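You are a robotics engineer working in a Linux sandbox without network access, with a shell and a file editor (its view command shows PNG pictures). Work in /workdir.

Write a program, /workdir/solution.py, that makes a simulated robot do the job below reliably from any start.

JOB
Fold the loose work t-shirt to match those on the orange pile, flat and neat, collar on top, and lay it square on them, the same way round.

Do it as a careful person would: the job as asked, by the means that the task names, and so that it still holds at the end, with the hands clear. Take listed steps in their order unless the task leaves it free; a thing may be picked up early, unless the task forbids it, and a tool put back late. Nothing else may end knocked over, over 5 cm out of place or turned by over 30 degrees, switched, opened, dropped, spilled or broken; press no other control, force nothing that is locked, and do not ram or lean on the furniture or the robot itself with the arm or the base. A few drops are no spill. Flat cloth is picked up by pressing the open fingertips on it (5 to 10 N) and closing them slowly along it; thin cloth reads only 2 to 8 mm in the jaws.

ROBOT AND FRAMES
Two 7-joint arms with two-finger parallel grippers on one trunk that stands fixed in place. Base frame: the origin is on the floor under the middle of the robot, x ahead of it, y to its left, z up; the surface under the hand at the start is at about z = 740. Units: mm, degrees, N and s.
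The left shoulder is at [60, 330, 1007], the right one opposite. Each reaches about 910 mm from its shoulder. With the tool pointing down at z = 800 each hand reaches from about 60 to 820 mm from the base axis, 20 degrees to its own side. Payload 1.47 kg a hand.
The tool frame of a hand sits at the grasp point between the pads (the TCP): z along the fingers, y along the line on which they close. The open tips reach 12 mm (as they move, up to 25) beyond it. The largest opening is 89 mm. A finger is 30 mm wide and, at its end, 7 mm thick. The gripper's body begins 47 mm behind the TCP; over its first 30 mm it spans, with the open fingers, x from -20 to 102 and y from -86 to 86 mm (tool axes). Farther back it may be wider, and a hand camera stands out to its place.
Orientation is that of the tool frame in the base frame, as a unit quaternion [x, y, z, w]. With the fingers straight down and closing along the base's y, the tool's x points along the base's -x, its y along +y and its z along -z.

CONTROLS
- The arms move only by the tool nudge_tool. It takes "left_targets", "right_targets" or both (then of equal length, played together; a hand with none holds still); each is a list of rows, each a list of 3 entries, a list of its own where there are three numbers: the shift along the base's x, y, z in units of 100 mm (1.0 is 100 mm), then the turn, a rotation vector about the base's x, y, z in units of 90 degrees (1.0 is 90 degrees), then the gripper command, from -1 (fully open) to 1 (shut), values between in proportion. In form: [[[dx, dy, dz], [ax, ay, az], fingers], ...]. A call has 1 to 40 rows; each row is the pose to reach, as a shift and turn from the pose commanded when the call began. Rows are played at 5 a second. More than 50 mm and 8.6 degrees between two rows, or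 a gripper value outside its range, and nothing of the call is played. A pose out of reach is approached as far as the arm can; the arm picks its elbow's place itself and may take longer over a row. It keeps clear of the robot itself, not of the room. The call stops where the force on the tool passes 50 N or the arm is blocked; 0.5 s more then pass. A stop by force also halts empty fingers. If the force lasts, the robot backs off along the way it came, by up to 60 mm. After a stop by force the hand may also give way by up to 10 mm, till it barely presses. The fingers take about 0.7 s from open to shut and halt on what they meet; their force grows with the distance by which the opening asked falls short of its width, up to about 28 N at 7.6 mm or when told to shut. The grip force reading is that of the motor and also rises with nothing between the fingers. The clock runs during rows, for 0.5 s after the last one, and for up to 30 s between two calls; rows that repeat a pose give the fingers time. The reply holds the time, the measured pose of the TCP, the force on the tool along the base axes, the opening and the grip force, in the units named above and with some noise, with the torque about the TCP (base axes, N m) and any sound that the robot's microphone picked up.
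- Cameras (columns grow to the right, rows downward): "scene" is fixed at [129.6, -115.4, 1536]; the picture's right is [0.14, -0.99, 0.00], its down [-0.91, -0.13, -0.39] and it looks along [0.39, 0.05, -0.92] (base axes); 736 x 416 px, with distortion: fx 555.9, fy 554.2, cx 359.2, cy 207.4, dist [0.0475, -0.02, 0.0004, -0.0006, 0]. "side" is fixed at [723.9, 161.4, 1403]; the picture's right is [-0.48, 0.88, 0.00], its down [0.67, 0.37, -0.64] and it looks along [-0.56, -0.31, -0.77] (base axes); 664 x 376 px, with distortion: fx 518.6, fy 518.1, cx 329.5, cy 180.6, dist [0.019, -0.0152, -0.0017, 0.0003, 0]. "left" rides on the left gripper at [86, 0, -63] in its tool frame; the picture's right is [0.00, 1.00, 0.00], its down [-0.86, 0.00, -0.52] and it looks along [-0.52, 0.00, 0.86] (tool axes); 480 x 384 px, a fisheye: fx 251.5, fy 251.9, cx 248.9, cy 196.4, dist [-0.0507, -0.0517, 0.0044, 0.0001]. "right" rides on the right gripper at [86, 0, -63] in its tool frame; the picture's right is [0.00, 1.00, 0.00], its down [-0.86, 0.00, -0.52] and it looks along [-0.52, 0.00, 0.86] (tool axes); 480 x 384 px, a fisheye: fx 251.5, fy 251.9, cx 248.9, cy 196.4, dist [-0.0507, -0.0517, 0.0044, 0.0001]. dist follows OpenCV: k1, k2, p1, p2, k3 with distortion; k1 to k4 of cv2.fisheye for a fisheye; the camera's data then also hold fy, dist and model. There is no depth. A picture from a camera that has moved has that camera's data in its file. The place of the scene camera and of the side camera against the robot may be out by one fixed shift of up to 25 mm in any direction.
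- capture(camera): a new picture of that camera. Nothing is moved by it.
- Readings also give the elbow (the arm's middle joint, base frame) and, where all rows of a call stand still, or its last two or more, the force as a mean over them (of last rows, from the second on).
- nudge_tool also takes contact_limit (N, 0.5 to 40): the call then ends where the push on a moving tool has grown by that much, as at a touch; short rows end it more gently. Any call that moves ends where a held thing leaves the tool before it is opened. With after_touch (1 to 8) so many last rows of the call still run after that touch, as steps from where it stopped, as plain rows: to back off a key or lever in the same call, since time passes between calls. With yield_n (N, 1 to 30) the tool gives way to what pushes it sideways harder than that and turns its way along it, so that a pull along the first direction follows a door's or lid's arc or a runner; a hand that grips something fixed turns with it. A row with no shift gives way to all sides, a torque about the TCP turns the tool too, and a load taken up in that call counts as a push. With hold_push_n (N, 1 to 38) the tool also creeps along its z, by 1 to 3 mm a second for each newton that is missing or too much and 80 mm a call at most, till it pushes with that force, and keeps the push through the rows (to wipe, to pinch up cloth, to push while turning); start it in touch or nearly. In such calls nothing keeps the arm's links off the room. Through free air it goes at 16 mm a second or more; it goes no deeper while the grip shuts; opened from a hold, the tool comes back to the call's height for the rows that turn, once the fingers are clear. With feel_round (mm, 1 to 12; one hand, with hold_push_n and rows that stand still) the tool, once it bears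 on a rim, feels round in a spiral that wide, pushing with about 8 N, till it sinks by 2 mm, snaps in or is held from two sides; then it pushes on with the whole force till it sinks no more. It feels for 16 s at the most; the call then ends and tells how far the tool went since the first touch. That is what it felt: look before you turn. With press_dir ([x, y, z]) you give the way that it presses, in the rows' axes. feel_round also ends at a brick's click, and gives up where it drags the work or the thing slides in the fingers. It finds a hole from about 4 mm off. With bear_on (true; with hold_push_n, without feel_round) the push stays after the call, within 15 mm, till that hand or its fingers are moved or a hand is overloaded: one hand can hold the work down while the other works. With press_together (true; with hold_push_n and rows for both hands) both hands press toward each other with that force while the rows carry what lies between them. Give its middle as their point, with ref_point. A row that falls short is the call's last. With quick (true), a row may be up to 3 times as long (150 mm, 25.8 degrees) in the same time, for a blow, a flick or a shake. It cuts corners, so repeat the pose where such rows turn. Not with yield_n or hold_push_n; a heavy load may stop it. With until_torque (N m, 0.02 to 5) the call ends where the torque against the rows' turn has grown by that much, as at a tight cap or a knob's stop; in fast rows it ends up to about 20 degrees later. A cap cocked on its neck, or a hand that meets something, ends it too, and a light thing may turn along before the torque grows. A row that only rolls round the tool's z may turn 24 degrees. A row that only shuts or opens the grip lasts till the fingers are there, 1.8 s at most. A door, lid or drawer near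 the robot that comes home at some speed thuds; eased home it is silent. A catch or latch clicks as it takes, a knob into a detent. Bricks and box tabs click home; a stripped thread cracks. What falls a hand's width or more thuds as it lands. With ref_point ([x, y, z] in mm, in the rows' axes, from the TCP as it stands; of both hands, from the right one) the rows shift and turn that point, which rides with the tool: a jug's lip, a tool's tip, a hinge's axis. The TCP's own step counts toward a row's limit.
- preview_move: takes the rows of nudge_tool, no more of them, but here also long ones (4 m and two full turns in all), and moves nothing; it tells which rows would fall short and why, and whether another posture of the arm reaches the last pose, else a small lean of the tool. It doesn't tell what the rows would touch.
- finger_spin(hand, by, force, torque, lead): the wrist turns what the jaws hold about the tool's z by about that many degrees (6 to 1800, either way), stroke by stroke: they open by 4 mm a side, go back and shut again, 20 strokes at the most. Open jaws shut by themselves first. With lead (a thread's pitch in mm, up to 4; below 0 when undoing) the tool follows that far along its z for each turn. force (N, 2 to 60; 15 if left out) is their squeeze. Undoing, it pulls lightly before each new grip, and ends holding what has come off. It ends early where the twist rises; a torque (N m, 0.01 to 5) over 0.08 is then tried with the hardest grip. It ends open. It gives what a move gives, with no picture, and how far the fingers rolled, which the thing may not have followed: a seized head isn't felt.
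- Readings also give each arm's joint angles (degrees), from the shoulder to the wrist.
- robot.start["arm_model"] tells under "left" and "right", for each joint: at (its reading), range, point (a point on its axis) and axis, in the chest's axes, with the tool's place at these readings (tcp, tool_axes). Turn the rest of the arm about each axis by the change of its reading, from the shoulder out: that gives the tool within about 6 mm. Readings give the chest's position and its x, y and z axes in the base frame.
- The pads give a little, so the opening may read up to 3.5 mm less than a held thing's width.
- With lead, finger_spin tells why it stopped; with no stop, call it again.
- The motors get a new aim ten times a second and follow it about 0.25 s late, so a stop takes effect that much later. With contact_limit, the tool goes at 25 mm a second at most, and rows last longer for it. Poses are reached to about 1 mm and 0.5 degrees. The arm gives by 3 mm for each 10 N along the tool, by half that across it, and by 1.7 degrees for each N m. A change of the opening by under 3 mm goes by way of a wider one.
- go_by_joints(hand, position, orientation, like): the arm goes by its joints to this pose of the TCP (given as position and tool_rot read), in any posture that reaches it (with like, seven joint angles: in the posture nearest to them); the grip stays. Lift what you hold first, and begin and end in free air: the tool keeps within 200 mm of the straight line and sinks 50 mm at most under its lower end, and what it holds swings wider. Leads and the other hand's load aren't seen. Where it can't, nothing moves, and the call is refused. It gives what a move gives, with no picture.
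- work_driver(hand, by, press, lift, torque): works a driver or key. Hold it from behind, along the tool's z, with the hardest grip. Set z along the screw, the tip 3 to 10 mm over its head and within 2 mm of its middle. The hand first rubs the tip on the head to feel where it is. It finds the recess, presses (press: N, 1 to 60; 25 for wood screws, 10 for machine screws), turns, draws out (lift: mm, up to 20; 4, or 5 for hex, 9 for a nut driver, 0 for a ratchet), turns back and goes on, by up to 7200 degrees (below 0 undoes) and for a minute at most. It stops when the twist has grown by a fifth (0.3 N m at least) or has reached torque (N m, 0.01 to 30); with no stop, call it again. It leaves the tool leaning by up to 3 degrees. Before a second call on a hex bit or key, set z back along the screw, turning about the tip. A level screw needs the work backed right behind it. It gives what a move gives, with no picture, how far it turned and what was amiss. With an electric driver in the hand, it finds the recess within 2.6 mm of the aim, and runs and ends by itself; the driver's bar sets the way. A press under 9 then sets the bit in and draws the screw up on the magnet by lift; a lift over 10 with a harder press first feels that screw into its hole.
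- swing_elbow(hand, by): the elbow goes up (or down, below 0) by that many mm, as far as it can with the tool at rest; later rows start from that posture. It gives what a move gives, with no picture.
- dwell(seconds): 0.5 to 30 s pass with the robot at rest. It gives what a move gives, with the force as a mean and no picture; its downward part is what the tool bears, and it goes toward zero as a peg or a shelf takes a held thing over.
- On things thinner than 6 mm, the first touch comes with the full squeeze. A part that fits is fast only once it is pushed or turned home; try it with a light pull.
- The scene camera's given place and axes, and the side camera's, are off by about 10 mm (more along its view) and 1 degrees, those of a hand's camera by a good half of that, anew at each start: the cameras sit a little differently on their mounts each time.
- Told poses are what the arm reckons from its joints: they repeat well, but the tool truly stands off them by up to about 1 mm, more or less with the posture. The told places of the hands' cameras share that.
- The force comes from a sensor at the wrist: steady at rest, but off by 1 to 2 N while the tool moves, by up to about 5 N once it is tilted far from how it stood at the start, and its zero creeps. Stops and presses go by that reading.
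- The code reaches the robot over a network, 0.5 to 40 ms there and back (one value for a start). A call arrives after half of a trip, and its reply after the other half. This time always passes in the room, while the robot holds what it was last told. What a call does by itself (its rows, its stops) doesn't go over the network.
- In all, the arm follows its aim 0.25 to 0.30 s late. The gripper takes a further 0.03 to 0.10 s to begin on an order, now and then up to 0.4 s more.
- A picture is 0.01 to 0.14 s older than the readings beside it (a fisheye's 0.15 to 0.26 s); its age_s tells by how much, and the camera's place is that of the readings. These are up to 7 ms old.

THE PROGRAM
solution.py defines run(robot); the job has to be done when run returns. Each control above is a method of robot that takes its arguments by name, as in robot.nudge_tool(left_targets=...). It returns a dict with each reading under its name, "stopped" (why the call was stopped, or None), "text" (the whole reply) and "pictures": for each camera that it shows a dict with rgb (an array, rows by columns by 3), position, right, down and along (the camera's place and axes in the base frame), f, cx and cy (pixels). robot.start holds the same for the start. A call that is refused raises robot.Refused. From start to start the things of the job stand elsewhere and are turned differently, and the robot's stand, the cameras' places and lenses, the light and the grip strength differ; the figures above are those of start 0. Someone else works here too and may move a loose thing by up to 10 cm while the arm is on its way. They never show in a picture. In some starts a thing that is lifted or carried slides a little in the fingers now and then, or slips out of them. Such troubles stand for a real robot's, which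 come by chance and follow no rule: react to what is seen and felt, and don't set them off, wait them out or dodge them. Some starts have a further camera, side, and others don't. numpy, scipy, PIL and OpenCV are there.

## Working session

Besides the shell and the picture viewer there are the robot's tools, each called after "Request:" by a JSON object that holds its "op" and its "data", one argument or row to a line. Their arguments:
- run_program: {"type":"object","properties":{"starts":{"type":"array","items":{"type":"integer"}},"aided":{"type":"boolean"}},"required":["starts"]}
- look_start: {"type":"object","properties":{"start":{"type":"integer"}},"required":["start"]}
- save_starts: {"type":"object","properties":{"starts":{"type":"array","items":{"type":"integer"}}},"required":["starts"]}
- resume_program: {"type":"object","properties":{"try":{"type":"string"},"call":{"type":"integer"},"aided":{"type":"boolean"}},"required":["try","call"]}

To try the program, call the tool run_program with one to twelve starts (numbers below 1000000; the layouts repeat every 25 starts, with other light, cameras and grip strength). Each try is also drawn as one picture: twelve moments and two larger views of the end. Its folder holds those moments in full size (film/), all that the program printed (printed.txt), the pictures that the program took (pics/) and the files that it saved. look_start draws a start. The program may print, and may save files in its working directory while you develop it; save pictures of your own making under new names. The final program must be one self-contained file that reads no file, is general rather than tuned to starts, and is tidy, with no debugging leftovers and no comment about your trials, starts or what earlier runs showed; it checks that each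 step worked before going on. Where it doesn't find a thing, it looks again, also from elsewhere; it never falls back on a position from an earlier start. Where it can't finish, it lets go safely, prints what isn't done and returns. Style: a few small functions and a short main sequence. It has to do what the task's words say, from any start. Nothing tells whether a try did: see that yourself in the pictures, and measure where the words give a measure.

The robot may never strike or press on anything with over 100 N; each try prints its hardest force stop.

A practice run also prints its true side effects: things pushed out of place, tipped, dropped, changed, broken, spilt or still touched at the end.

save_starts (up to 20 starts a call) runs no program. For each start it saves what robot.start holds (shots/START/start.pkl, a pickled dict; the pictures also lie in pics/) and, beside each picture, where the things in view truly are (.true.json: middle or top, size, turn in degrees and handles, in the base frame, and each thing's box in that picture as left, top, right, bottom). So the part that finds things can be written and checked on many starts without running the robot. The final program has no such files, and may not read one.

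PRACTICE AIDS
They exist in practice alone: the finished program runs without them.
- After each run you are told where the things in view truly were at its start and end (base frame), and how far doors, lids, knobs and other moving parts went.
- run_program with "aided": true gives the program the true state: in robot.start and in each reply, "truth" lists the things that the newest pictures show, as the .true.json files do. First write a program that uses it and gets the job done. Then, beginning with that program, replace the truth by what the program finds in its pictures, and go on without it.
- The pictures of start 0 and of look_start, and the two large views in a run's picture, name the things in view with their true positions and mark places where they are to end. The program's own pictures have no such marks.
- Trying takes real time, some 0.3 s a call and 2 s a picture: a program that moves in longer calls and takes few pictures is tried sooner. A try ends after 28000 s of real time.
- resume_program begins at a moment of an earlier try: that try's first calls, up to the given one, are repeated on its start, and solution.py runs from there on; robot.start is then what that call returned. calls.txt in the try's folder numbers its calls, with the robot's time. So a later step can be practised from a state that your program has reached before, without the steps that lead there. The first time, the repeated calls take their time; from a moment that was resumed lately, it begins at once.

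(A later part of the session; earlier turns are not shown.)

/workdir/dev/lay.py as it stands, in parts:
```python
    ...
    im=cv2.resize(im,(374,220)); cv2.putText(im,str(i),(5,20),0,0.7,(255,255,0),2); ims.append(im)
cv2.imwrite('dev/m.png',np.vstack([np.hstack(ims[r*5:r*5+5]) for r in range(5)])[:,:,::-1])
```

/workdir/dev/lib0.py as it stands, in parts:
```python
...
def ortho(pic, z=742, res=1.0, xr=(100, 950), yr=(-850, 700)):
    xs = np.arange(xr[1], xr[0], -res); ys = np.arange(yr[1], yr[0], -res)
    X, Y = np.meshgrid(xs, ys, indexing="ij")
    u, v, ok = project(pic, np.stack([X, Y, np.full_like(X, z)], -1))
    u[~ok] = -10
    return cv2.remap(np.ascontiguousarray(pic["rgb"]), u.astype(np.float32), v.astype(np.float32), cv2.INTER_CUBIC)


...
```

Request:
{"op": "run_program", "data": {
  "starts": [0,16],
  "aided": true
}}

```text
start 0: the program ran to its end; ended at 15 s after 10 calls; force stops 0; side effects: crew tee is still touched; picture: runs/006_start0/film.png
truly, at the start (base frame, mm): loose work t-shirt middle [455.0, 51.0, 744.0], its own corners (two of the hem, then the upper outer ends) [[474.0, 364.0, 747.0], [642.0, -100.0, 746.0], [534.0, -328.0, 741.0], [531.0, 395.0, 741.0]], the middle of its top edge [664.0, 34.0, 742.0], 64% lying open
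truly, at the end (base frame, mm): loose work t-shirt middle [456.0, 56.0, 754.0], its own corners (two of the hem, then the upper outer ends) [[484.0, 322.0, 754.0], [636.0, -50.0, 763.0], [562.0, -309.0, 741.0], [544.0, 307.0, 741.0]], the middle of its top edge [649.0, 65.0, 742.0], 57% lying open
pinch t=12.9  | l p=[495.6, 259.3, 770.2] F=[0.5, -1.1, 4.2] w=8.9 g=4.3 | r p=[606.7, -0.2, 769.4] F=[-1.0, 0.5, 5.7] w=3.0 g=20.1
lift t=14.4  | l p=[465.6, 250.2, 837.3] F=[0.7, -2.5, 0.8] w=5.2 g=26.1 | r p=[576.7, -11.4, 835.9] F=[-0.4, 1.2, 0.0] w=2.2 g=20.4

start 16: the program ran to its end; ended at 21 s after 10 calls; force stops 0; side effects: crew tee is still touched; picture: runs/006_start16/film.png
truly, at the start (base frame, mm): loose work t-shirt middle [426.0, 75.0, 744.0], its own corners (two of the hem, then the upper outer ends) [[456.0, 388.0, 747.0], [607.0, -83.0, 746.0], [491.0, -307.0, 741.0], [514.0, 417.0, 741.0]], the middle of its top edge [633.0, 50.0, 742.0], 64% lying open
truly, at the end (base frame, mm): loose work t-shirt middle [429.0, 77.0, 747.0], its own corners (two of the hem, then the upper outer ends) [[475.0, 352.0, 758.0], [568.0, -28.0, 749.0], [493.0, -303.0, 741.0], [528.0, 410.0, 741.0]], the middle of its top edge [633.0, 49.0, 742.0], 63% lying open
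pinch t=19.1  | l p=[480.9, 286.0, 771.6] F=[0.3, -0.2, 2.9] w=2.0 g=28.2 | r p=[559.5, 11.4, 770.2] F=[-0.1, 0.0, 2.5] w=1.5 g=18.6
lift t=20.5  | l p=[451.1, 277.0, 840.8] F=[0.4, -0.4, -0.2] w=2.0 g=27.8 | r p=[530.8, 2.2, 838.2] F=[0.0, 0.1, -0.2] w=1.5 g=18.2
```

```bash
cd /workdir; ls -ld --time-style=full-iso runs/*
```

```text
drwxr-xr-x 3 agent agent 4096 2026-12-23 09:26:01.076517225 +0000 runs/002_start1
drwxr-xr-x 4 agent agent 4096 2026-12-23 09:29:53.072506807 +0000 runs/004_start0
drwxr-xr-x 4 agent agent 4096 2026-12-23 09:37:14.972486961 +0000 runs/005_start0
drwxr-xr-x 4 agent agent 4096 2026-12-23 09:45:19.940465182 +0000 runs/006_start0
drwxr-xr-x 4 agent agent 4096 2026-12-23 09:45:32.336464625 +0000 runs/006_start16
```

```bash
cd /workdir; cat runs/006_start0/printed.txt runs/006_start16/printed.txt; cat runs/006_start0/calls.txt runs/006_start16/calls.txt; cat > dev/mont.py <<'E'
import sys,glob,cv2,numpy as np,os
# mont.py run cols width pattern...
run,cols,w=sys.argv[1],int(sys.argv[2]),int(sys.argv[3])
runs=sorted(glob.glob(f'runs/{int(run):03d}_*') if run.isdigit() else glob.glob('runs/'+run))
fs=[]
for run in runs:
  for p in sys.argv[4:]: fs+=sorted(glob.glob(f'{run}/{p}.png'))
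ims=[]
for f in fs:
    im=cv2.imread(f); im=cv2.resize(im,(w,int(im.shape[0]*w/im.shape[1])),interpolation=cv2.INTER_AREA)
    cv2.putText(im,(f.split('/')[1][9:]+' ' if len(runs)>1 else '')+os.path.basename(f)[:-4],(4,16),0,0.55,(0,255,255),2); ims.append(im)
rows=[]
for i in range(0,len(ims),cols):
    r=ims[i:i+cols]; h=max(x.shape[0] for x in r)
    r=[np.pad(x,((0,h-x.shape[0]),(0,0),(0,0))) for x in r]; r=np.hstack(r)
    rows.append(np.pad(r,((0,0),(0,cols*w-r.shape[1]),(0,0))))
cv2.imwrite('dev/m.png',np.vstack(rows))
E
python3 dev/mont.py 6 3 480 'pics/00[1-9]*' 'pics/0[1-9]*'
```

```text
pinch t=12.9  | l p=[495.6, 259.3, 770.2] F=[0.5, -1.1, 4.2] w=8.9 g=4.3 | r p=[606.7, -0.2, 769.4] F=[-1.0, 0.5, 5.7] w=3.0 g=20.1
lift t=14.4  | l p=[465.6, 250.2, 837.3] F=[0.7, -2.5, 0.8] w=5.2 g=26.1 | r p=[576.7, -11.4, 835.9] F=[-0.4, 1.2, 0.0] w=2.2 g=20.4
pinch t=19.1  | l p=[480.9, 286.0, 771.6] F=[0.3, -0.2, 2.9] w=2.0 g=28.2 | r p=[559.5, 11.4, 770.2] F=[-0.1, 0.0, 2.5] w=1.5 g=18.6
lift t=20.5  | l p=[451.1, 277.0, 840.8] F=[0.4, -0.4, -0.2] w=2.0 g=27.8 | r p=[530.8, 2.2, 838.2] F=[0.0, 0.1, -0.2] w=1.5 g=18.2
1 2.8 s nudge_tool
2 3.9 s nudge_tool
3 12.9 s nudge_tool
4 12.9 s capture
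5 13.0 s capture
6 14.4 s nudge_tool
7 14.4 s capture
8 14.4 s capture
9 14.5 s capture
10 14.5 s capture
1 3.6 s nudge_tool
2 4.9 s nudge_tool
3 19.1 s nudge_tool
4 19.1 s capture
5 19.2 s capture
6 20.5 s nudge_tool
7 20.6 s capture
8 20.6 s capture
9 20.7 s capture
10 20.7 s capture
```

View /workdir/dev/m.png

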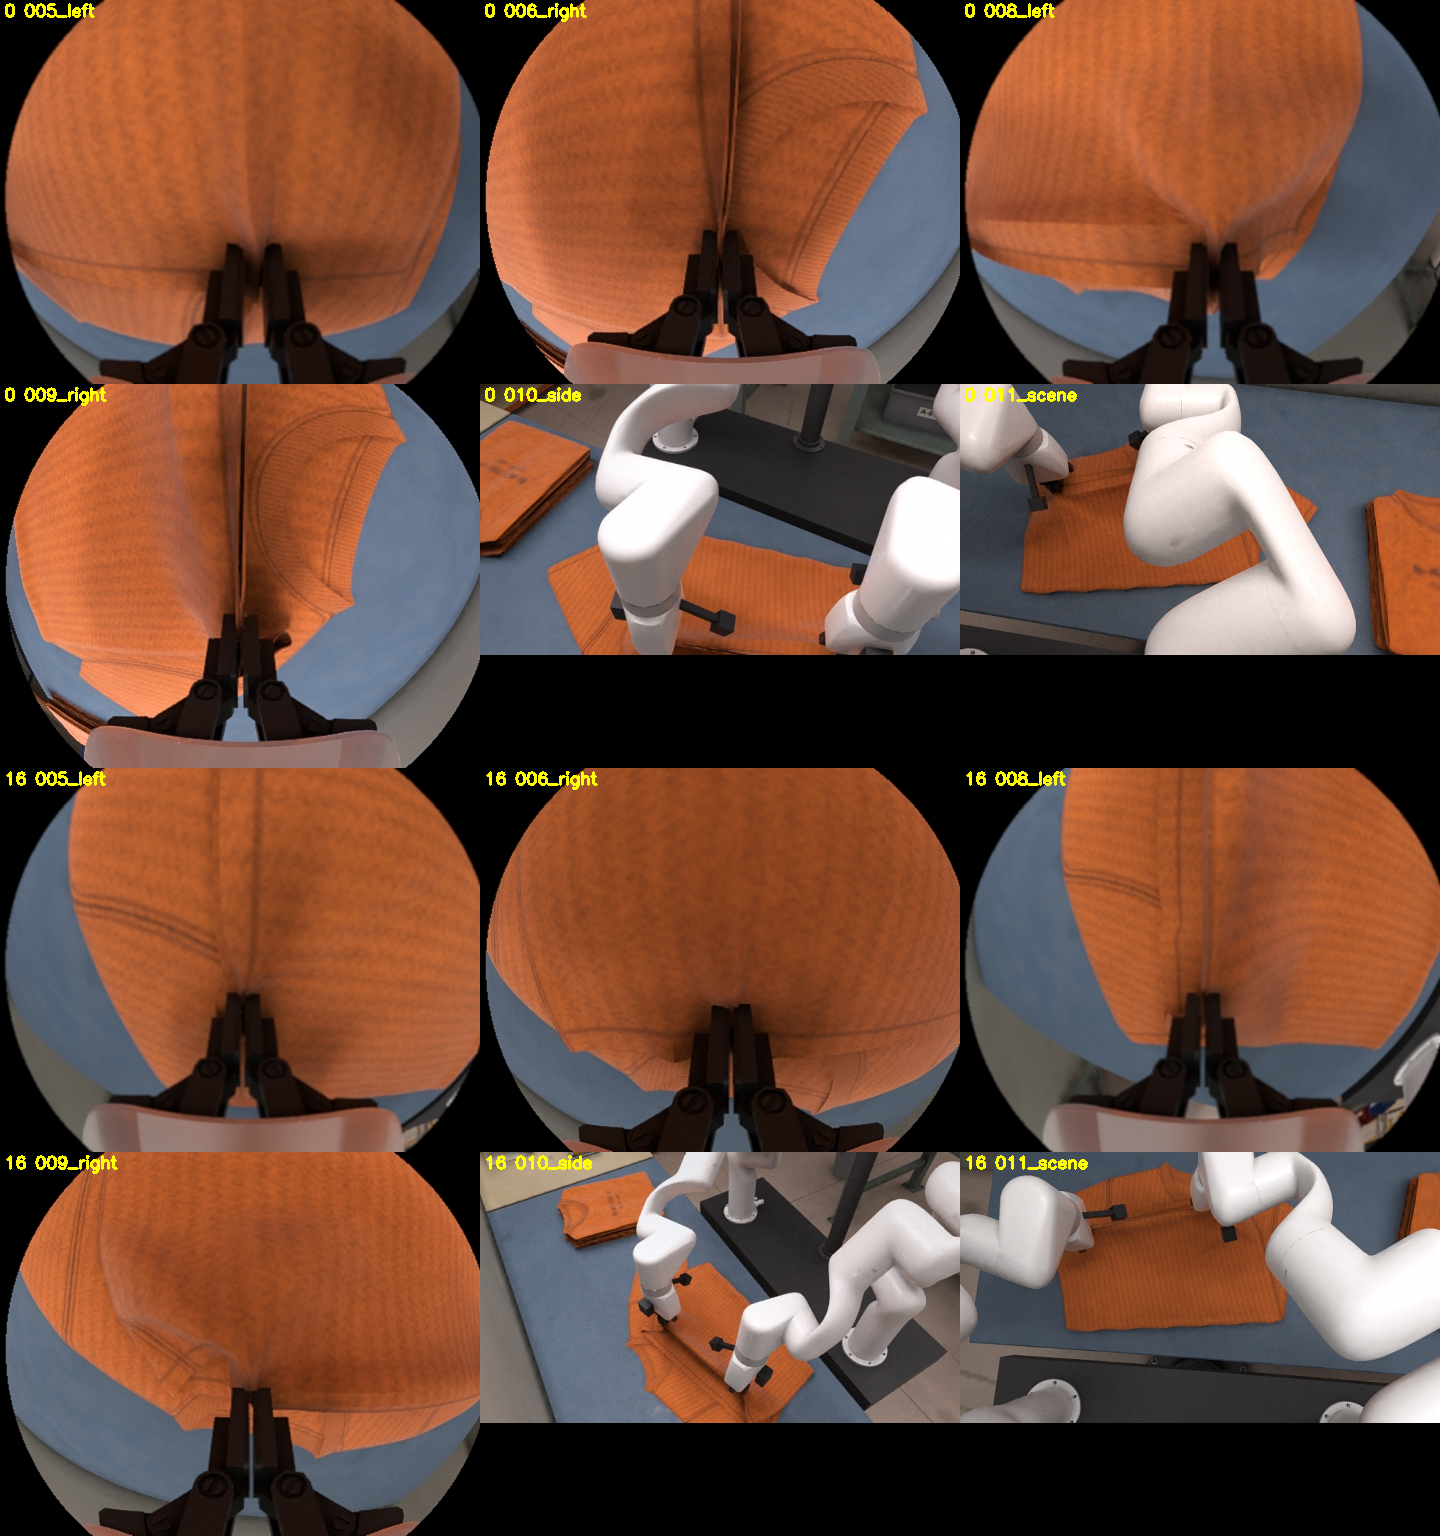

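```bash
cd /workdir; cat > dev/lib1.py <<'E'
import pickle
import time
import numpy as np
import cv2
from scipy.spatial.transform import Rotation as Rot

HANDS = ("left", "right")
SHOULDER = {"left": np.array([60.0, 330, 1007]), "right": np.array([60.0, -330, 1007])}
DOWN = Rot.from_quat([0, 1, 0, 0])
TIP = 25.0
TABLE = 741.0
T0 = time.time()


def unit(v):
    v = np.asarray(v, float)
    return v / np.linalg.norm(v)


def heading(v):
    return float(np.degrees(np.arctan2(v[1], v[0])))


def along(deg):
    return np.array([np.cos(np.radians(deg)), np.sin(np.radians(deg))])


def pose(xy, z, yaw, lean=(0, 0)):
    """Fingertip place, turn about the vertical, and the lean of the fingers (degrees toward x and y)."""
    return np.array([xy[0], xy[1], z, yaw, lean[0], lean[1]], float)


def tool_frame(p):
    rot = Rot.from_rotvec([p[5], -p[4], 0], degrees=True) * Rot.from_euler("z", p[3], degrees=True) * DOWN
    return p[:3] - rot.apply([0, 0, TIP]), rot


def stretch(hand, p):
    tcp, rot = tool_frame(p)
    z = rot.apply([0, 0, 1])
    d = tcp - 247 * z - SHOULDER[hand]
    return np.hypot(d @ z, np.linalg.norm(d - (d @ z) * z) - 76)


def reachable(hand, p, way=None, most=625):
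    out = unit(p[:2] - SHOULDER[hand][:2])
    way = out if way is None else way * np.sign(way @ out)
    tries = [p + np.r_[0, 0, 0, 0, a * way] for a in np.arange(0, 80, 1.0)]
    need = np.array([stretch(hand, q) for q in tries])
    return tries[int(np.argmax(need <= most)) if need.min() <= most else int(need.argmin())]


class Arms:
    def __init__(self, robot):
        self.robot = robot
        self.last = robot.start
        self.at = {h: self.measured(h, 150 if h == "left" else -150) for h in HANDS}
        self.gap = {h: (0 if self.width(h) < 12 else self.width(h)) for h in HANDS}
        if robot.start["clock"] < 0.01:
            self.at = {h: self.measured(h, 0) for h in HANDS}

    def width(self, h):
        return self.last[h + "_gripper_width"]

    def frame(self, h):
        return np.array(self.last[h + "_position"], float), Rot.from_quat(self.last[h + "_tool_rot"])

    def measured(self, h, near):
        tcp, rot = self.frame(h)
        z = rot.apply([0, 0, 1])
        lean = z[:2] * np.degrees(np.arccos(np.clip(-z[2], -1, 1))) / max(np.hypot(*z[:2]), 1e-9)
        flat = Rot.from_rotvec([lean[1], -lean[0], 0], degrees=True).inv() * rot * DOWN.inv()
        yaw = flat.as_rotvec(degrees=True)[2]
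        tip = tcp + TIP * z
        return pose(tip, tip[2], near + (yaw - near + 180) % 360 - 180, lean)

    def play(self, paths, gaps=None, **kw):
        n = max(len(p) for p in paths.values())
        for a in range(0, n, 40):
            args, rows = {}, range(a, min(n, a + 40))
            for h, path in paths.items():
                p0, r0 = self.frame(h)
                args[h + "_targets"] = []
                for i in rows:
                    self.at[h] = path[min(i, len(path) - 1)]
                    if gaps and h in gaps:
                        self.gap[h] = gaps[h][min(i, len(gaps[h]) - 1)]
                    p, r = tool_frame(self.at[h])
                    args[h + "_targets"].append([((p - p0) / 100).tolist(), ((r * r0.inv()).as_rotvec(degrees=True) / 90).tolist(), float(np.clip(1 - self.gap[h] / 44.5, -1, 1))])
            self.last = self.robot.nudge_tool(**args, **kw)
            if self.last["stopped"] or "hold_push_n" in kw:
                for h in paths:
                    self.at[h] = self.measured(h, self.at[h][3])
            if self.last["stopped"]:
                print("stopped:", self.last["stopped"])
                break
        return self.last

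    def move(self, ways, step=40.0, gap=None, ease=0, **kw):
        """Both hands through their waypoints together."""
        ways = {h: np.vstack([self.at[h], w]) for h, w in ways.items()}
        turn = 22.0 if kw.get("quick") else 7.5
        cost = np.zeros(len(next(iter(ways.values()))) - 1)
        for w in ways.values():
            d = np.diff(w, axis=0)
            angle = np.abs(d[:, 3]) + np.linalg.norm(d[:, 4:], axis=1)
            cost = np.maximum(cost, np.maximum(np.linalg.norm(d[:, :3], axis=1) / step, angle / turn))
        s = np.r_[0, np.cumsum(cost + 1e-6)]
        n = int(np.ceil(s[-1])) + ease
        speed = np.minimum(1, np.minimum(np.arange(1, n + 1), np.arange(n, 0, -1)) / (ease + 1))
        t = np.cumsum(speed) / speed.sum() * s[-1]
        paths = {h: np.array([np.interp(t, s, c) for c in w.T]).T for h, w in ways.items()}
        gaps = None if gap is None else {h: [gap] for h in ways}
        return self.play(paths, gaps, **kw)

    def shot(self, cam):
        return self.robot.capture(camera=cam)["pictures"][cam]


def brief(r, tag=""):
    print(tag, "t=%.1f wall=%.0f" % (r["clock"], time.time() - T0), r["stopped"] or "", *[f"| {h[0]} p={r[h+'_position']} F={r[h+'_contact_force']} w={r[h+'_gripper_width']} g={r[h+'_finger_force']}" for h in HANDS])
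    for line in r["text"].split("\n"):
        if ":" not in line or "short" in line or "reach" in line:
            print("   ", line)


def up(p, dz):
    return p + [0, 0, dz, 0, 0, 0]


def pinch(A, goals, width=36, force=4.0):
    A.move({h: [up(p, 60)] for h, p in goals.items()}, step=110, gap=width, quick=True)
    A.move({h: [up(p, 5)] for h, p in goals.items()}, step=25)
    brief(A.last, "over")
    brief(A.play({h: [A.at[h]] * 2 for h in goals}, hold_push_n=force, press_dir=[0, 0, -1]), "press")
    gaps = list(np.arange(width - 6, 7, -6.0)) + [0]
    brief(A.play({h: [A.at[h]] * len(gaps) for h in goals}, {h: gaps for h in goals}, hold_push_n=force, press_dir=[0, 0, -1]), "pinch")


def let_go(A, hands, width=30, rise=70):
    A.play({h: [A.at[h]] * 2 for h in hands}, {h: [width] for h in hands})
    brief(A.move({h: [up(A.at[h], rise)] for h in hands}, step=20), "let go")


def survey(A):
    A.move({"left": [pose((400, 330), 1100, 180, (0, 0))], "right": [pose((400, -330), 1100, -180, (0, 0))]}, step=110, gap=89, quick=True)
    A.move({"left": [pose((400, 260), 1100, 180, (10, 0))], "right": [pose((400, -260), 1100, -180, (10, 0))]}, step=110, gap=89, quick=True)
    pics = [A.shot(c) for c in ("left", "right", "scene", "side")]
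    return pics
E
cat dev/lib1.py > solution.py; cat >> solution.py <<'E'

def run(robot):
    A = Arms(robot)
    t = robot.start["truth"][0]
    HL, HR, SR, SL = [np.array(c[:2], float) for c in t["own_corners"]]
    N = np.array(t["neck"][:2], float)
    variant = {34: 0, 50: 1, 46: 2, 51: 3}[int(N[1])]
    eu = unit(SL - SR); ev = np.array([-eu[1], eu[0]]); yaw = heading(-ev)
    e = unit(HL - HR); n = np.array([e[1], -e[0]]); a = heading(n)
    hem = HR + (104 + 15) * e - 3 * n
    if variant in (0, 2):
        g = pose(hem, TABLE + 7, a + 270, -6 * n)
    else:
        g = pose(hem, TABLE + 7, a + 270)
    pinch(A, {"left": g}, 36, 2.5)
    A.shot("left")
    top = pose(N + 330 * ev - 20 * eu, TABLE + 285, yaw + 270)
    brief(A.move({"left": [up(A.at["left"], 40) - np.r_[20 * n, 0, 0, 0, 0], (top + g) / 2 + [0, 0, 30, 0, 0, 0], top]}, step=35, ease=1), "hem up")
    A.shot("side"); A.shot("scene")
    sh = pose(N + 28 * ev - 143 * eu, TABLE + 2, yaw - 180)
    pinch(A, {"right": sh}, 36, 5)
    A.shot("right")
    x0, y0, D = 340, 40, 630
    def pair(x, z, d=D):
        return {"left": pose((x + 15, y0 + d / 2), z, 180), "right": pose((x, y0 - d / 2), z, -270)}
    def both(*ps):
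        return {h: [p[h] for p in ps] for h in HANDS}
    first = {"left": up(A.at["left"], 10), "right": up(A.at["right"], 120) + [-20, 0, 0, 0, 0, 0]}
    brief(A.move(both(first, pair(x0, TABLE + 400, D - 50), pair(x0, TABLE + 555, D - 10)), step=40, ease=2), "hang")
    A.shot("side"); A.shot("scene"); A.shot("right")
    for d in (D, D + 10):
        brief(A.move(both(pair(x0, TABLE + 555, d))), "tension %d" % d)
    D += 5
    if variant in (0, 1):
        brief(A.move(both(pair(x0, TABLE + 520, D), pair(x0 + 290, TABLE + 280, D)), step=30, ease=2), "phase 1")
        A.shot("side"); A.shot("scene"); A.shot("right")
        brief(A.move(both(pair(x0 + 290 - 140, TABLE + 150, D), pair(x0 + 290 - 300, TABLE + 15, D)), step=30, ease=2), "phase 2")
    else:
        brief(A.move(both(pair(x0 - 60, TABLE + 520, D), pair(x0 + 380, TABLE + 120, D), pair(x0 + 440, TABLE + 15, D)) if False else
                     both(pair(x0 - 130, TABLE + 540, D), pair(x0 + 290, TABLE + 120, D), pair(x0 + 410, TABLE + 15, D)), step=30, ease=2), "lay")
    A.shot("left"); A.shot("right")
    let_go(A, HANDS)
    pickle.dump(survey(A), open("pics.pkl", "wb"))
    brief(A.last, "end")
E
```

```text
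(no output)
```

Request:
{"op": "run_program", "data": {
  "starts": [0,16,2,17],
  "aided": true
}}

```text
start 0: the program ran to its end; ended at 43 s after 34 calls; force stops 0; side effects: none; picture: runs/007_start0/film.png
truly, at the start (base frame, mm): loose work t-shirt middle [455.0, 51.0, 744.0], its own corners (two of the hem, then the upper outer ends) [[474.0, 364.0, 747.0], [642.0, -100.0, 746.0], [534.0, -328.0, 741.0], [531.0, 395.0, 741.0]], the middle of its top edge [664.0, 34.0, 742.0], 64% lying open
truly, at the end (base frame, mm): loose work t-shirt middle [449.0, 7.0, 746.0], its own corners (two of the hem, then the upper outer ends) [[523.0, 375.0, 742.0], [368.0, 362.0, 742.0], [499.0, -193.0, 745.0], [338.0, -139.0, 741.0]], the middle of its top edge [463.0, -304.0, 742.0], 54% lying open
over t=4.7 wall=3  | l p=[602.1, 11.7, 779.2] F=[-0.1, 0.3, 0.2] w=35.5 g=0.1 | r p=[423.4, -186.7, 1078.0] F=[0.0, 0.0, 0.1] w=88.8 g=0.0
press t=5.7 wall=5  | l p=[600.2, 12.0, 775.3] F=[0.1, 0.2, 0.0] w=35.5 g=0.0 | r p=[423.4, -186.7, 1078.0] F=[0.1, -0.1, 0.1] w=88.8 g=0.1
pinch t=8.7 wall=29  | l p=[600.5, 12.1, 770.0] F=[-0.3, -0.6, 2.1] w=2.2 g=28.2 | r p=[423.4, -186.7, 1078.0] F=[0.0, 0.0, -0.1] w=88.8 g=0.0
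hem up t=11.9 wall=62  | l p=[333.6, 12.9, 1049.8] F=[-0.2, 0.1, -0.4] w=2.2 g=27.6 | r p=[423.5, -186.7, 1077.9] F=[-0.1, 0.1, 0.1] w=88.8 g=0.0
over t=15.5 wall=102  | l p=[334.2, 12.7, 1050.0] F=[0.1, 0.0, -0.3] w=2.2 g=27.7 | r p=[636.1, -108.7, 773.5] F=[0.3, -0.1, 0.7] w=36.3 g=0.1
press t=16.5 wall=113  | l p=[334.3, 12.7, 1050.1] F=[0.2, 0.0, -0.3] w=2.2 g=27.9 | r p=[636.4, -108.8, 768.4] F=[0.1, 0.1, 0.3] w=35.9 g=0.0
pinch t=23.9 wall=198  | l p=[334.2, 12.7, 1050.1] F=[0.1, 0.0, -0.4] w=2.2 g=28.1 | r p=[637.5, -108.8, 767.3] F=[-0.7, 0.0, 4.7] w=4.1 g=27.9
hang t=28.9 wall=294  | l p=[354.3, 350.2, 1320.5] F=[0.4, -0.6, -0.5] w=2.2 g=27.9 | r p=[338.1, -269.9, 1317.8] F=[0.1, 0.5, -0.6] w=4.1 g=27.9
tension 630 t=29.8 wall=319  | l p=[355.5, 354.1, 1321.5] F=[0.2, -0.9, -0.7] w=2.2 g=27.7 | r p=[340.7, -275.5, 1320.9] F=[0.1, 1.2, -0.7] w=3.7 g=27.5
tension 640 t=30.6 wall=327  | l p=[354.6, 361.0, 1321.2] F=[0.0, -1.2, -0.6] w=2.2 g=28.4 | r p=[340.1, -279.6, 1320.5] F=[0.1, 1.7, -0.7] w=3.7 g=28.1
phase 1 t=34.5 wall=388  | l p=[645.3, 357.2, 1045.2] F=[0.3, -1.0, -0.4] w=2.2 g=27.7 | r p=[630.3, -277.6, 1045.4] F=[-0.1, 1.1, 0.1] w=3.7 g=28.2
phase 2 t=38.4 wall=440  | l p=[344.2, 356.9, 781.5] F=[0.5, -0.6, 0.4] w=2.2 g=28.2 | r p=[329.0, -277.4, 782.3] F=[-0.1, 0.7, 0.2] w=3.3 g=27.1
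let go t=40.9 wall=455  | l p=[345.0, 356.7, 852.1] F=[0.0, -0.1, -0.2] w=29.6 g=0.0 | r p=[329.8, -277.0, 851.5] F=[0.0, 0.0, -0.2] w=30.3 g=0.2
end t=43.2 wall=460  | l p=[396.0, 260.3, 1123.9] F=[0.3, -0.1, 0.3] w=88.8 g=0.1 | r p=[395.2, -259.6, 1125.4] F=[-0.1, 0.5, 0.2] w=88.8 g=0.1

start 16: the program ran to its end; ended at 40 s after 34 calls; force stops 0; side effects: none; picture: runs/007_start16/film.png
truly, at the start (base frame, mm): loose work t-shirt middle [426.0, 75.0, 744.0], its own corners (two of the hem, then the upper outer ends) [[456.0, 388.0, 747.0], [607.0, -83.0, 746.0], [491.0, -307.0, 741.0], [514.0, 417.0, 741.0]], the middle of its top edge [633.0, 50.0, 742.0], 64% lying open
truly, at the end (base frame, mm): loose work t-shirt middle [460.0, -11.0, 749.0], its own corners (two of the hem, then the upper outer ends) [[580.0, 325.0, 742.0], [400.0, 323.0, 744.0], [517.0, -197.0, 745.0], [350.0, -143.0, 741.0]], the middle of its top edge [466.0, -306.0, 742.0], 49% lying open
over t=4.5 wall=4  | l p=[566.7, 29.4, 777.5] F=[0.2, 0.1, 0.3] w=35.6 g=0.0 | r p=[438.3, -149.9, 1050.9] F=[-0.1, 0.1, 0.3] w=88.9 g=0.0
press t=5.5 wall=6  | l p=[568.1, 29.6, 776.5] F=[0.1, 0.1, 0.1] w=35.6 g=0.0 | r p=[438.3, -149.9, 1050.9] F=[-0.3, 0.0, 0.4] w=88.9 g=0.0
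pinch t=9.0 wall=34  | l p=[568.3, 28.5, 771.8] F=[-0.7, -0.3, 4.2] w=2.0 g=27.8 | r p=[438.2, -149.9, 1050.9] F=[-0.2, 0.2, 0.3] w=88.9 g=0.1
hem up t=12.2 wall=62  | l p=[302.3, 41.7, 1048.9] F=[0.5, -0.3, -0.7] w=2.0 g=27.7 | r p=[438.4, -149.9, 1050.8] F=[-0.2, 0.2, 0.5] w=88.9 g=0.1
over t=16.0 wall=97  | l p=[302.6, 41.6, 1048.9] F=[0.2, -0.1, -0.4] w=2.0 g=27.2 | r p=[600.4, -92.1, 772.6] F=[-0.1, -0.3, 0.3] w=36.3 g=0.0
press t=17.0 wall=104  | l p=[302.6, 41.6, 1048.9] F=[0.0, 0.0, -0.4] w=2.0 g=28.0 | r p=[600.7, -91.7, 769.6] F=[0.1, -0.1, 0.4] w=36.3 g=0.0
pinch t=20.3 wall=148  | l p=[302.5, 41.7, 1048.9] F=[0.2, -0.1, -0.3] w=2.0 g=27.7 | r p=[602.1, -91.0, 767.8] F=[-0.3, 0.0, 5.6] w=3.5 g=28.4
hang t=25.1 wall=251  | l p=[354.5, 349.9, 1321.3] F=[0.2, -0.9, -0.8] w=1.5 g=28.0 | r p=[338.9, -270.5, 1317.9] F=[0.0, 0.7, -0.4] w=3.3 g=27.8
tension 630 t=26.0 wall=275  | l p=[355.5, 355.0, 1320.7] F=[0.2, -1.0, -0.6] w=1.5 g=27.8 | r p=[339.4, -274.9, 1321.2] F=[0.0, 1.1, -0.5] w=2.9 g=27.3
tension 640 t=26.8 wall=286  | l p=[354.9, 360.1, 1320.8] F=[-0.1, -0.5, -0.3] w=1.5 g=27.8 | r p=[340.0, -279.6, 1321.1] F=[0.0, 1.3, -0.3] w=2.9 g=28.0
phase 1 t=30.7 wall=338  | l p=[645.4, 357.0, 1045.5] F=[0.1, -1.0, -0.4] w=1.5 g=27.8 | r p=[630.2, -278.5, 1045.4] F=[-0.1, 1.1, -0.3] w=2.9 g=28.0
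phase 2 t=34.6 wall=393  | l p=[343.9, 357.1, 782.2] F=[0.3, -0.5, 0.3] w=1.5 g=27.9 | r p=[329.7, -277.6, 782.0] F=[0.2, 0.6, 0.7] w=2.9 g=28.1
let go t=37.0 wall=411  | l p=[345.0, 356.9, 851.9] F=[-0.2, -0.1, -0.1] w=29.7 g=0.1 | r p=[329.5, -277.6, 851.2] F=[-0.2, 0.0, 0.2] w=29.9 g=0.0
end t=39.3 wall=417  | l p=[396.0, 260.6, 1125.0] F=[0.1, -0.5, 0.4] w=88.9 g=0.0 | r p=[395.9, -260.1, 1124.8] F=[0.1, 0.5, 0.6] w=88.9 g=0.0

start 2: the program ran to its end; ended at 48 s after 30 calls; force stops 0; side effects: none; picture: runs/007_start2/film.png
truly, at the start (base frame, mm): loose work t-shirt middle [451.0, 65.0, 744.0], its own corners (two of the hem, then the upper outer ends) [[474.0, 378.0, 747.0], [637.0, -88.0, 746.0], [526.0, -315.0, 741.0], [531.0, 409.0, 741.0]], the middle of its top edge [660.0, 46.0, 742.0], 64% lying open
truly, at the end (base frame, mm): loose work t-shirt middle [593.0, 17.0, 744.0], its own corners (two of the hem, then the upper outer ends) [[448.0, 400.0, 742.0], [748.0, 290.0, 763.0], [550.0, -175.0, 745.0], [275.0, -133.0, 745.0]], the middle of its top edge [617.0, -290.0, 742.0], 74% lying open
over t=4.8 wall=3  | l p=[597.0, 24.8, 778.8] F=[-0.2, 0.2, 0.2] w=35.6 g=0.0 | r p=[371.4, -124.3, 1083.3] F=[0.0, 0.0, -0.2] w=88.8 g=0.1
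press t=5.7 wall=6  | l p=[597.2, 24.0, 774.5] F=[-0.3, 0.0, 0.2] w=35.6 g=0.0 | r p=[371.4, -124.3, 1083.3] F=[-0.2, 0.2, -0.2] w=88.8 g=0.2
pinch t=12.9 wall=64  | l p=[597.2, 23.5, 772.6] F=[-1.2, -0.6, 2.8] w=3.3 g=8.1 | r p=[371.3, -124.4, 1083.3] F=[-0.2, 0.1, 0.1] w=88.8 g=0.0
hem up t=16.1 wall=96  | l p=[329.9, 29.3, 1050.8] F=[-0.2, -0.1, -0.1] w=2.6 g=7.7 | r p=[371.3, -124.3, 1083.3] F=[-0.1, 0.0, -0.1] w=88.8 g=0.1
over t=20.0 wall=128  | l p=[329.7, 28.8, 1050.3] F=[-0.1, -0.1, -0.4] w=2.6 g=7.1 | r p=[630.6, -96.6, 773.8] F=[0.1, 0.2, 0.4] w=35.6 g=0.1
press t=21.0 wall=133  | l p=[329.7, 28.8, 1050.3] F=[-0.2, -0.1, -0.4] w=2.6 g=7.1 | r p=[631.2, -96.6, 768.6] F=[0.0, 0.2, 0.3] w=35.6 g=0.1
pinch t=28.8 wall=205  | l p=[329.7, 28.8, 1050.3] F=[0.1, 0.1, -0.4] w=2.6 g=7.0 | r p=[632.4, -96.5, 767.0] F=[-0.4, -0.1, 4.6] w=4.0 g=27.8
hang t=33.5 wall=317  | l p=[355.1, 349.9, 1321.0] F=[0.1, -0.7, -0.6] w=3.3 g=7.3 | r p=[338.6, -269.4, 1317.2] F=[0.2, 1.1, -0.9] w=3.6 g=27.6
tension 630 t=34.4 wall=342  | l p=[355.0, 355.4, 1320.7] F=[0.0, -0.4, -0.3] w=3.3 g=7.8 | r p=[339.9, -275.2, 1320.8] F=[-0.5, 1.0, -0.7] w=3.6 g=28.1
tension 640 t=35.2 wall=356  | l p=[355.1, 359.4, 1321.0] F=[0.2, -1.4, -0.8] w=3.3 g=7.8 | r p=[340.4, -281.0, 1321.7] F=[0.3, 1.2, -0.9] w=3.6 g=28.0
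lay t=42.1 wall=445  | l p=[765.3, 358.3, 781.7] F=[0.1, -0.4, 0.4] w=3.3 g=7.3 | r p=[749.5, -276.9, 781.3] F=[-0.1, 0.5, 0.3] w=3.3 g=27.8
let go t=44.6 wall=459  | l p=[763.9, 356.5, 851.6] F=[0.2, 0.3, 0.0] w=30.0 g=0.1 | r p=[749.7, -278.1, 851.2] F=[-0.1, 0.0, -0.2] w=30.0 g=0.0
end t=47.4 wall=464  | l p=[395.0, 260.3, 1124.6] F=[0.0, -0.2, 0.1] w=88.8 g=0.1 | r p=[396.2, -259.4, 1125.8] F=[0.4, 0.3, -0.1] w=88.8 g=0.0

start 17: the program ran to its end; ended at 39 s after 30 calls; force stops 0; side effects: none; picture: runs/007_start17/film.png
truly, at the start (base frame, mm): loose work t-shirt middle [459.0, 69.0, 744.0], its own corners (two of the hem, then the upper outer ends) [[480.0, 382.0, 747.0], [646.0, -83.0, 746.0], [536.0, -311.0, 741.0], [537.0, 413.0, 741.0]], the middle of its top edge [668.0, 51.0, 742.0], 64% lying open
truly, at the end (base frame, mm): loose work t-shirt middle [594.0, 9.0, 744.0], its own corners (two of the hem, then the upper outer ends) [[451.0, 391.0, 742.0], [790.0, 294.0, 753.0], [545.0, -190.0, 746.0], [273.0, -144.0, 743.0]], the middle of its top edge [622.0, -297.0, 742.0], 75% lying open
over t=4.5 wall=5  | l p=[602.8, 28.2, 778.2] F=[-0.1, 0.2, -0.1] w=35.5 g=0.1 | r p=[372.8, -118.8, 1083.8] F=[0.3, 0.0, 0.2] w=88.8 g=0.0
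press t=5.5 wall=8  | l p=[603.6, 28.6, 775.8] F=[-0.1, 0.0, 0.1] w=35.5 g=0.0 | r p=[372.9, -118.7, 1083.8] F=[0.4, -0.5, 0.0] w=88.8 g=0.1
pinch t=8.1 wall=27  | l p=[603.9, 27.0, 771.9] F=[-0.5, -1.0, 4.8] w=2.4 g=14.9 | r p=[372.7, -118.8, 1083.8] F=[0.0, 0.3, -0.3] w=88.8 g=0.1
hem up t=11.2 wall=55  | l p=[337.4, 33.0, 1048.0] F=[0.1, -0.3, -0.6] w=2.4 g=14.5 | r p=[372.8, -118.7, 1083.8] F=[0.2, -0.5, 0.2] w=88.8 g=0.0
over t=14.8 wall=83  | l p=[337.4, 33.0, 1048.3] F=[0.0, 0.0, -0.5] w=2.4 g=14.3 | r p=[639.4, -91.3, 773.3] F=[0.2, -0.4, -0.4] w=36.0 g=0.0
press t=15.8 wall=91  | l p=[337.4, 33.0, 1048.3] F=[-0.1, 0.0, -0.5] w=2.4 g=14.4 | r p=[639.0, -91.5, 768.0] F=[0.0, 0.0, 0.4] w=36.0 g=0.1
pinch t=19.6 wall=138  | l p=[337.3, 33.1, 1048.3] F=[0.0, 0.0, -0.5] w=2.4 g=14.5 | r p=[640.7, -91.1, 766.7] F=[-0.8, 0.4, 5.3] w=4.0 g=28.3
hang t=24.6 wall=262  | l p=[354.9, 349.8, 1321.2] F=[-0.1, -0.7, -1.0] w=1.9 g=13.8 | r p=[338.5, -270.7, 1317.3] F=[1.1, 1.5, -0.4] w=3.5 g=28.0
tension 630 t=25.4 wall=285  | l p=[355.6, 354.8, 1321.0] F=[0.0, -0.9, -0.5] w=1.9 g=13.7 | r p=[340.3, -274.7, 1321.1] F=[1.2, 0.7, 0.3] w=3.5 g=28.1
tension 640 t=26.4 wall=303  | l p=[355.2, 360.2, 1320.6] F=[0.1, -1.4, -0.7] w=1.9 g=13.8 | r p=[339.9, -280.3, 1321.2] F=[-0.1, 1.6, 0.0] w=3.5 g=27.7
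lay t=33.3 wall=417  | l p=[764.7, 357.7, 781.3] F=[-0.2, -0.4, -0.1] w=1.9 g=13.7 | r p=[750.2, -277.6, 781.9] F=[-0.2, 0.1, 0.0] w=3.2 g=27.7
let go t=35.9 wall=433  | l p=[765.7, 357.0, 851.0] F=[0.0, -0.2, 0.0] w=30.1 g=0.1 | r p=[749.5, -276.9, 851.6] F=[0.3, 0.0, 0.3] w=30.4 g=0.1
end t=38.5 wall=440  | l p=[396.2, 260.1, 1124.2] F=[0.0, -0.1, 0.1] w=88.8 g=0.1 | r p=[395.9, -259.0, 1124.3] F=[-0.2, 0.4, -0.3] w=88.3 g=0.1
```

```bash
cd /workdir; ls -ld --time-style=full-iso runs/*|tail -4
```

```text
drwxr-xr-x 4 agent agent 4096 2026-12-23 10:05:45.448410146 +0000 runs/007_start0
drwxr-xr-x 4 agent agent 4096 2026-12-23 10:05:05.616411935 +0000 runs/007_start16
drwxr-xr-x 4 agent agent 4096 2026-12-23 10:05:26.456410999 +0000 runs/007_start17
drwxr-xr-x 4 agent agent 4096 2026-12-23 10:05:49.392409969 +0000 runs/007_start2
```

```bash
cd /workdir; cat > dev/ov.py <<'E'
import sys,glob; sys.path.insert(0,'dev')
from lib0 import *
import json
def load(f):
    p=json.load(open(f[:-4]+'.json')); p={k:(np.array(v) if isinstance(v,list) else v) for k,v in p.items()}
    p['rgb']=cv2.imread(f)[:,:,::-1].copy(); return p
def grid(im,res,xr,yr):
    im=im.copy()
    for x in range(100,1000,100):
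        r=int((xr[1]-x)/res); cv2.line(im,(0,r),(8,r),(255,255,0),1); cv2.putText(im,str(x),(10,r+4),0,0.35,(255,255,0),1)
    for y in range(-800,800,100):
        c=int((yr[1]-y)/res); cv2.line(im,(c,0),(c,8),(255,255,0),1); cv2.putText(im,str(y),(c-12,20),0,0.35,(255,255,0),1)
    for x in range(100,1000,100):
        for y in range(-800,800,100):
            cv2.circle(im,(int((yr[1]-y)/res),int((xr[1]-x)/res)),1,(255,255,255),-1)
    return im
if __name__=='__main__':
    # ov.py run cols res z x0 x1 y0 y1 sel...   (sel: cam:index)
    run=sys.argv[1]; cols=int(sys.argv[2]); res=float(sys.argv[3]); z=float(sys.argv[4]); xr=tuple(map(int,sys.argv[5:7])); yr=tuple(map(int,sys.argv[7:9]))
    runs=sorted(glob.glob(f'runs/{int(run):03d}_*') if run.isdigit() else glob.glob('runs/'+run)); ims=[]
    for r in runs:
        for sel in sys.argv[9:]:
            cam,i=sel.split(':'); fs=sorted(glob.glob(f'{r}/pics/*_{cam}.png'))
            try: f=fs[int(i)]
            except IndexError: continue
            im=grid(ortho(load(f),z,res,xr,yr),res,xr,yr); cv2.putText(im,r[14:]+' '+f.split('/')[-1][:-4],(30,im.shape[0]-8),0,0.5,(255,255,255),1); ims.append(im)
    while len(ims)%cols: ims.append(ims[0]*0)
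    cv2.imwrite('dev/m.png',np.vstack([np.hstack(ims[i:i+cols]) for i in range(0,len(ims),cols)])[:,:,::-1])
E
python3 dev/ov.py 7 3 1.8 745 180 900 -450 520 left:-1 right:-1 scene:-1
```

```text
(no output)
```

View /workdir/dev/m.png

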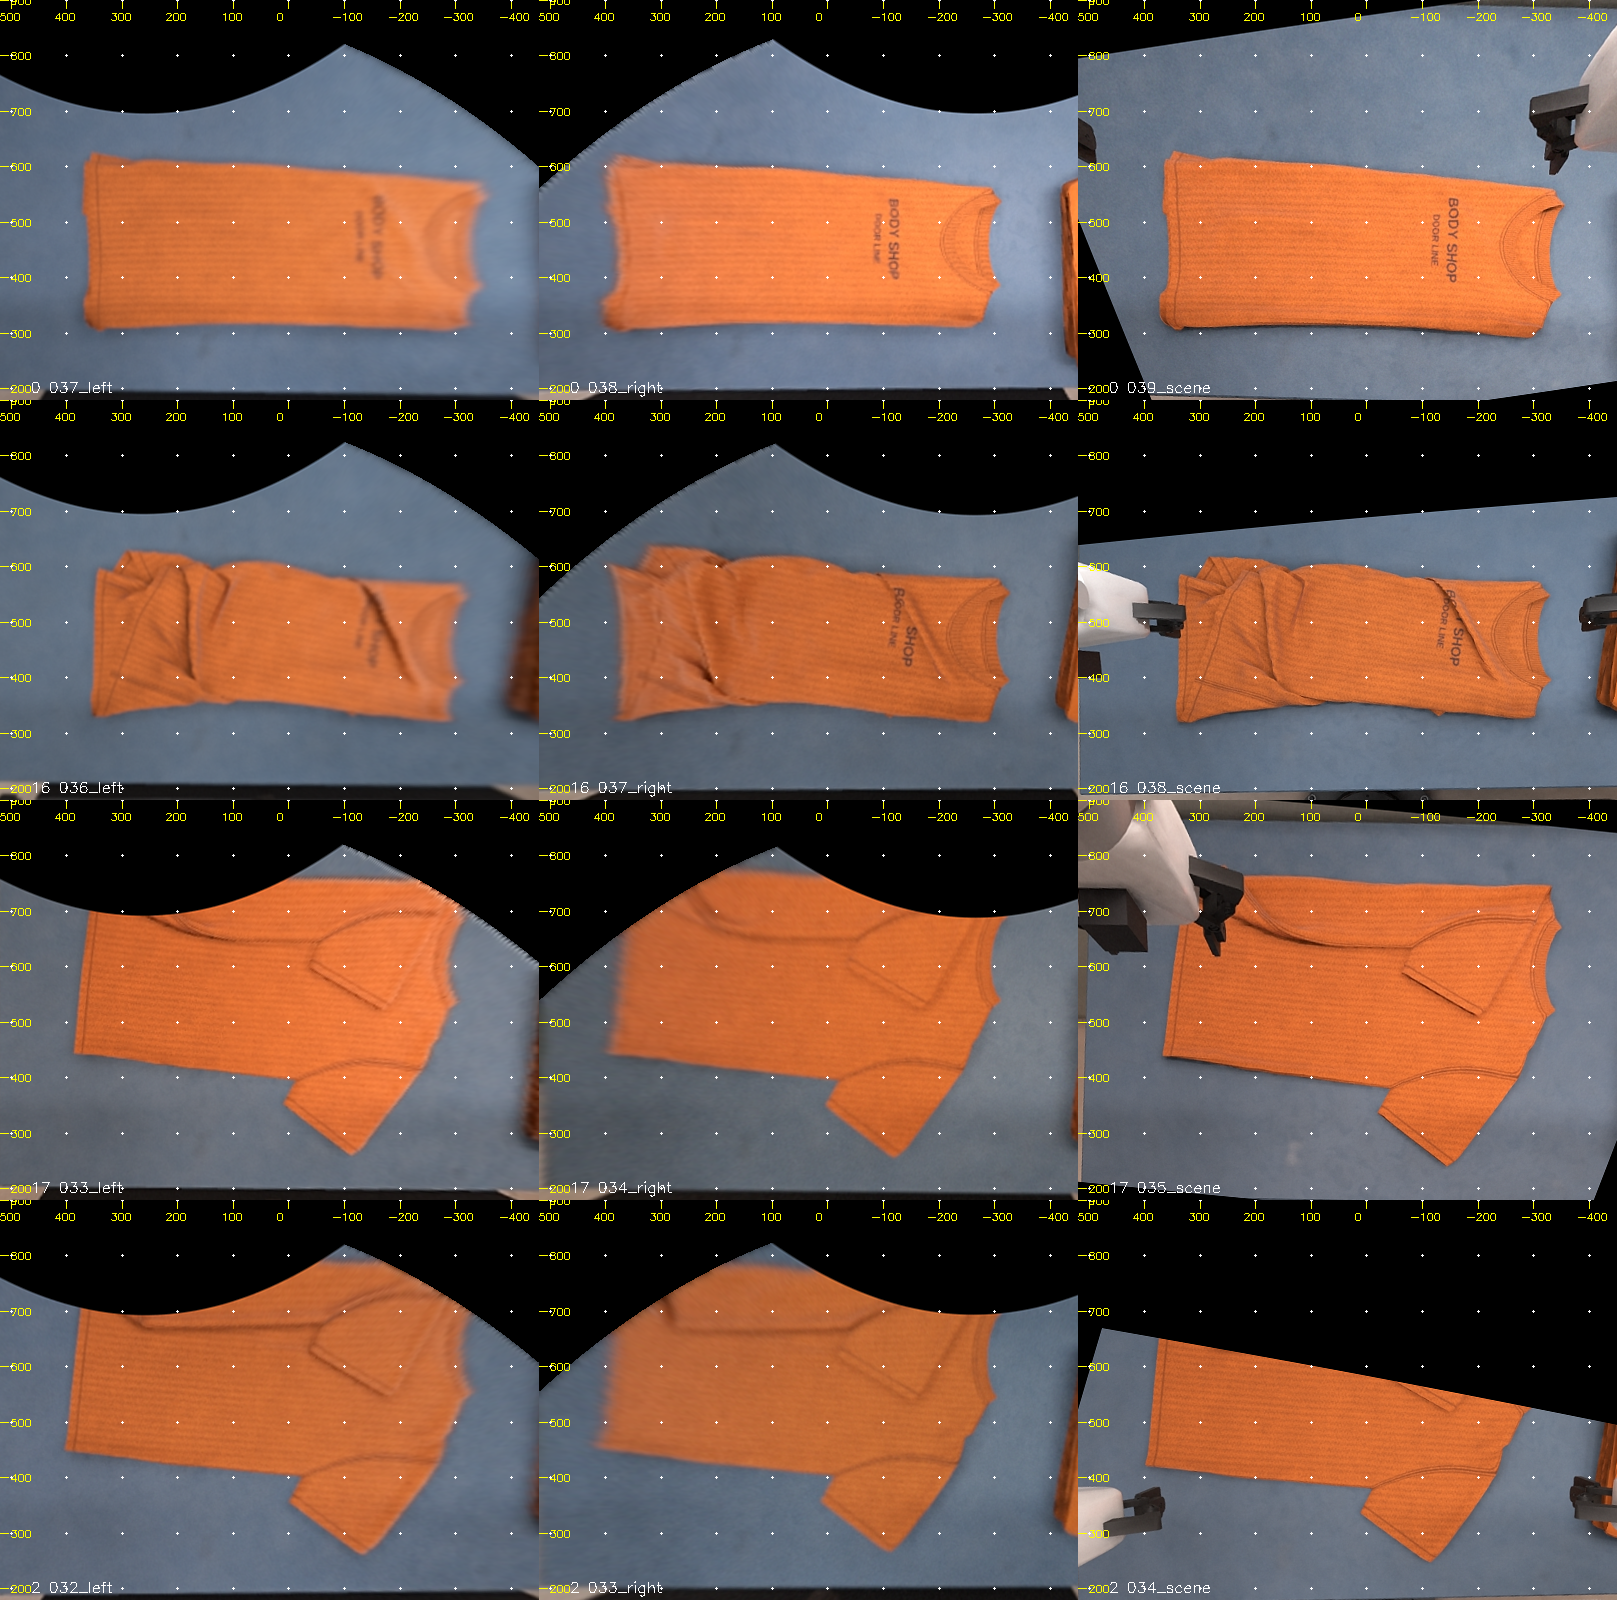

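```bash
cd /workdir; python3 dev/mont.py '007_start[01]*' 6 320 'pics/00[1-9]*' 'pics/0[12]*' 'pics/030*'; ls runs/007_start16/pics/*.png | xargs -n1 basename | tr '\n' ' '
```

```text
000_left.png 000_right.png 000_scene.png 000_side.png 006_left.png 009_side.png 010_scene.png 016_right.png 018_side.png 019_scene.png 020_right.png 025_side.png 026_scene.png 027_right.png 029_left.png 030_right.png 036_left.png 037_right.png 038_scene.png 039_side.png 
```

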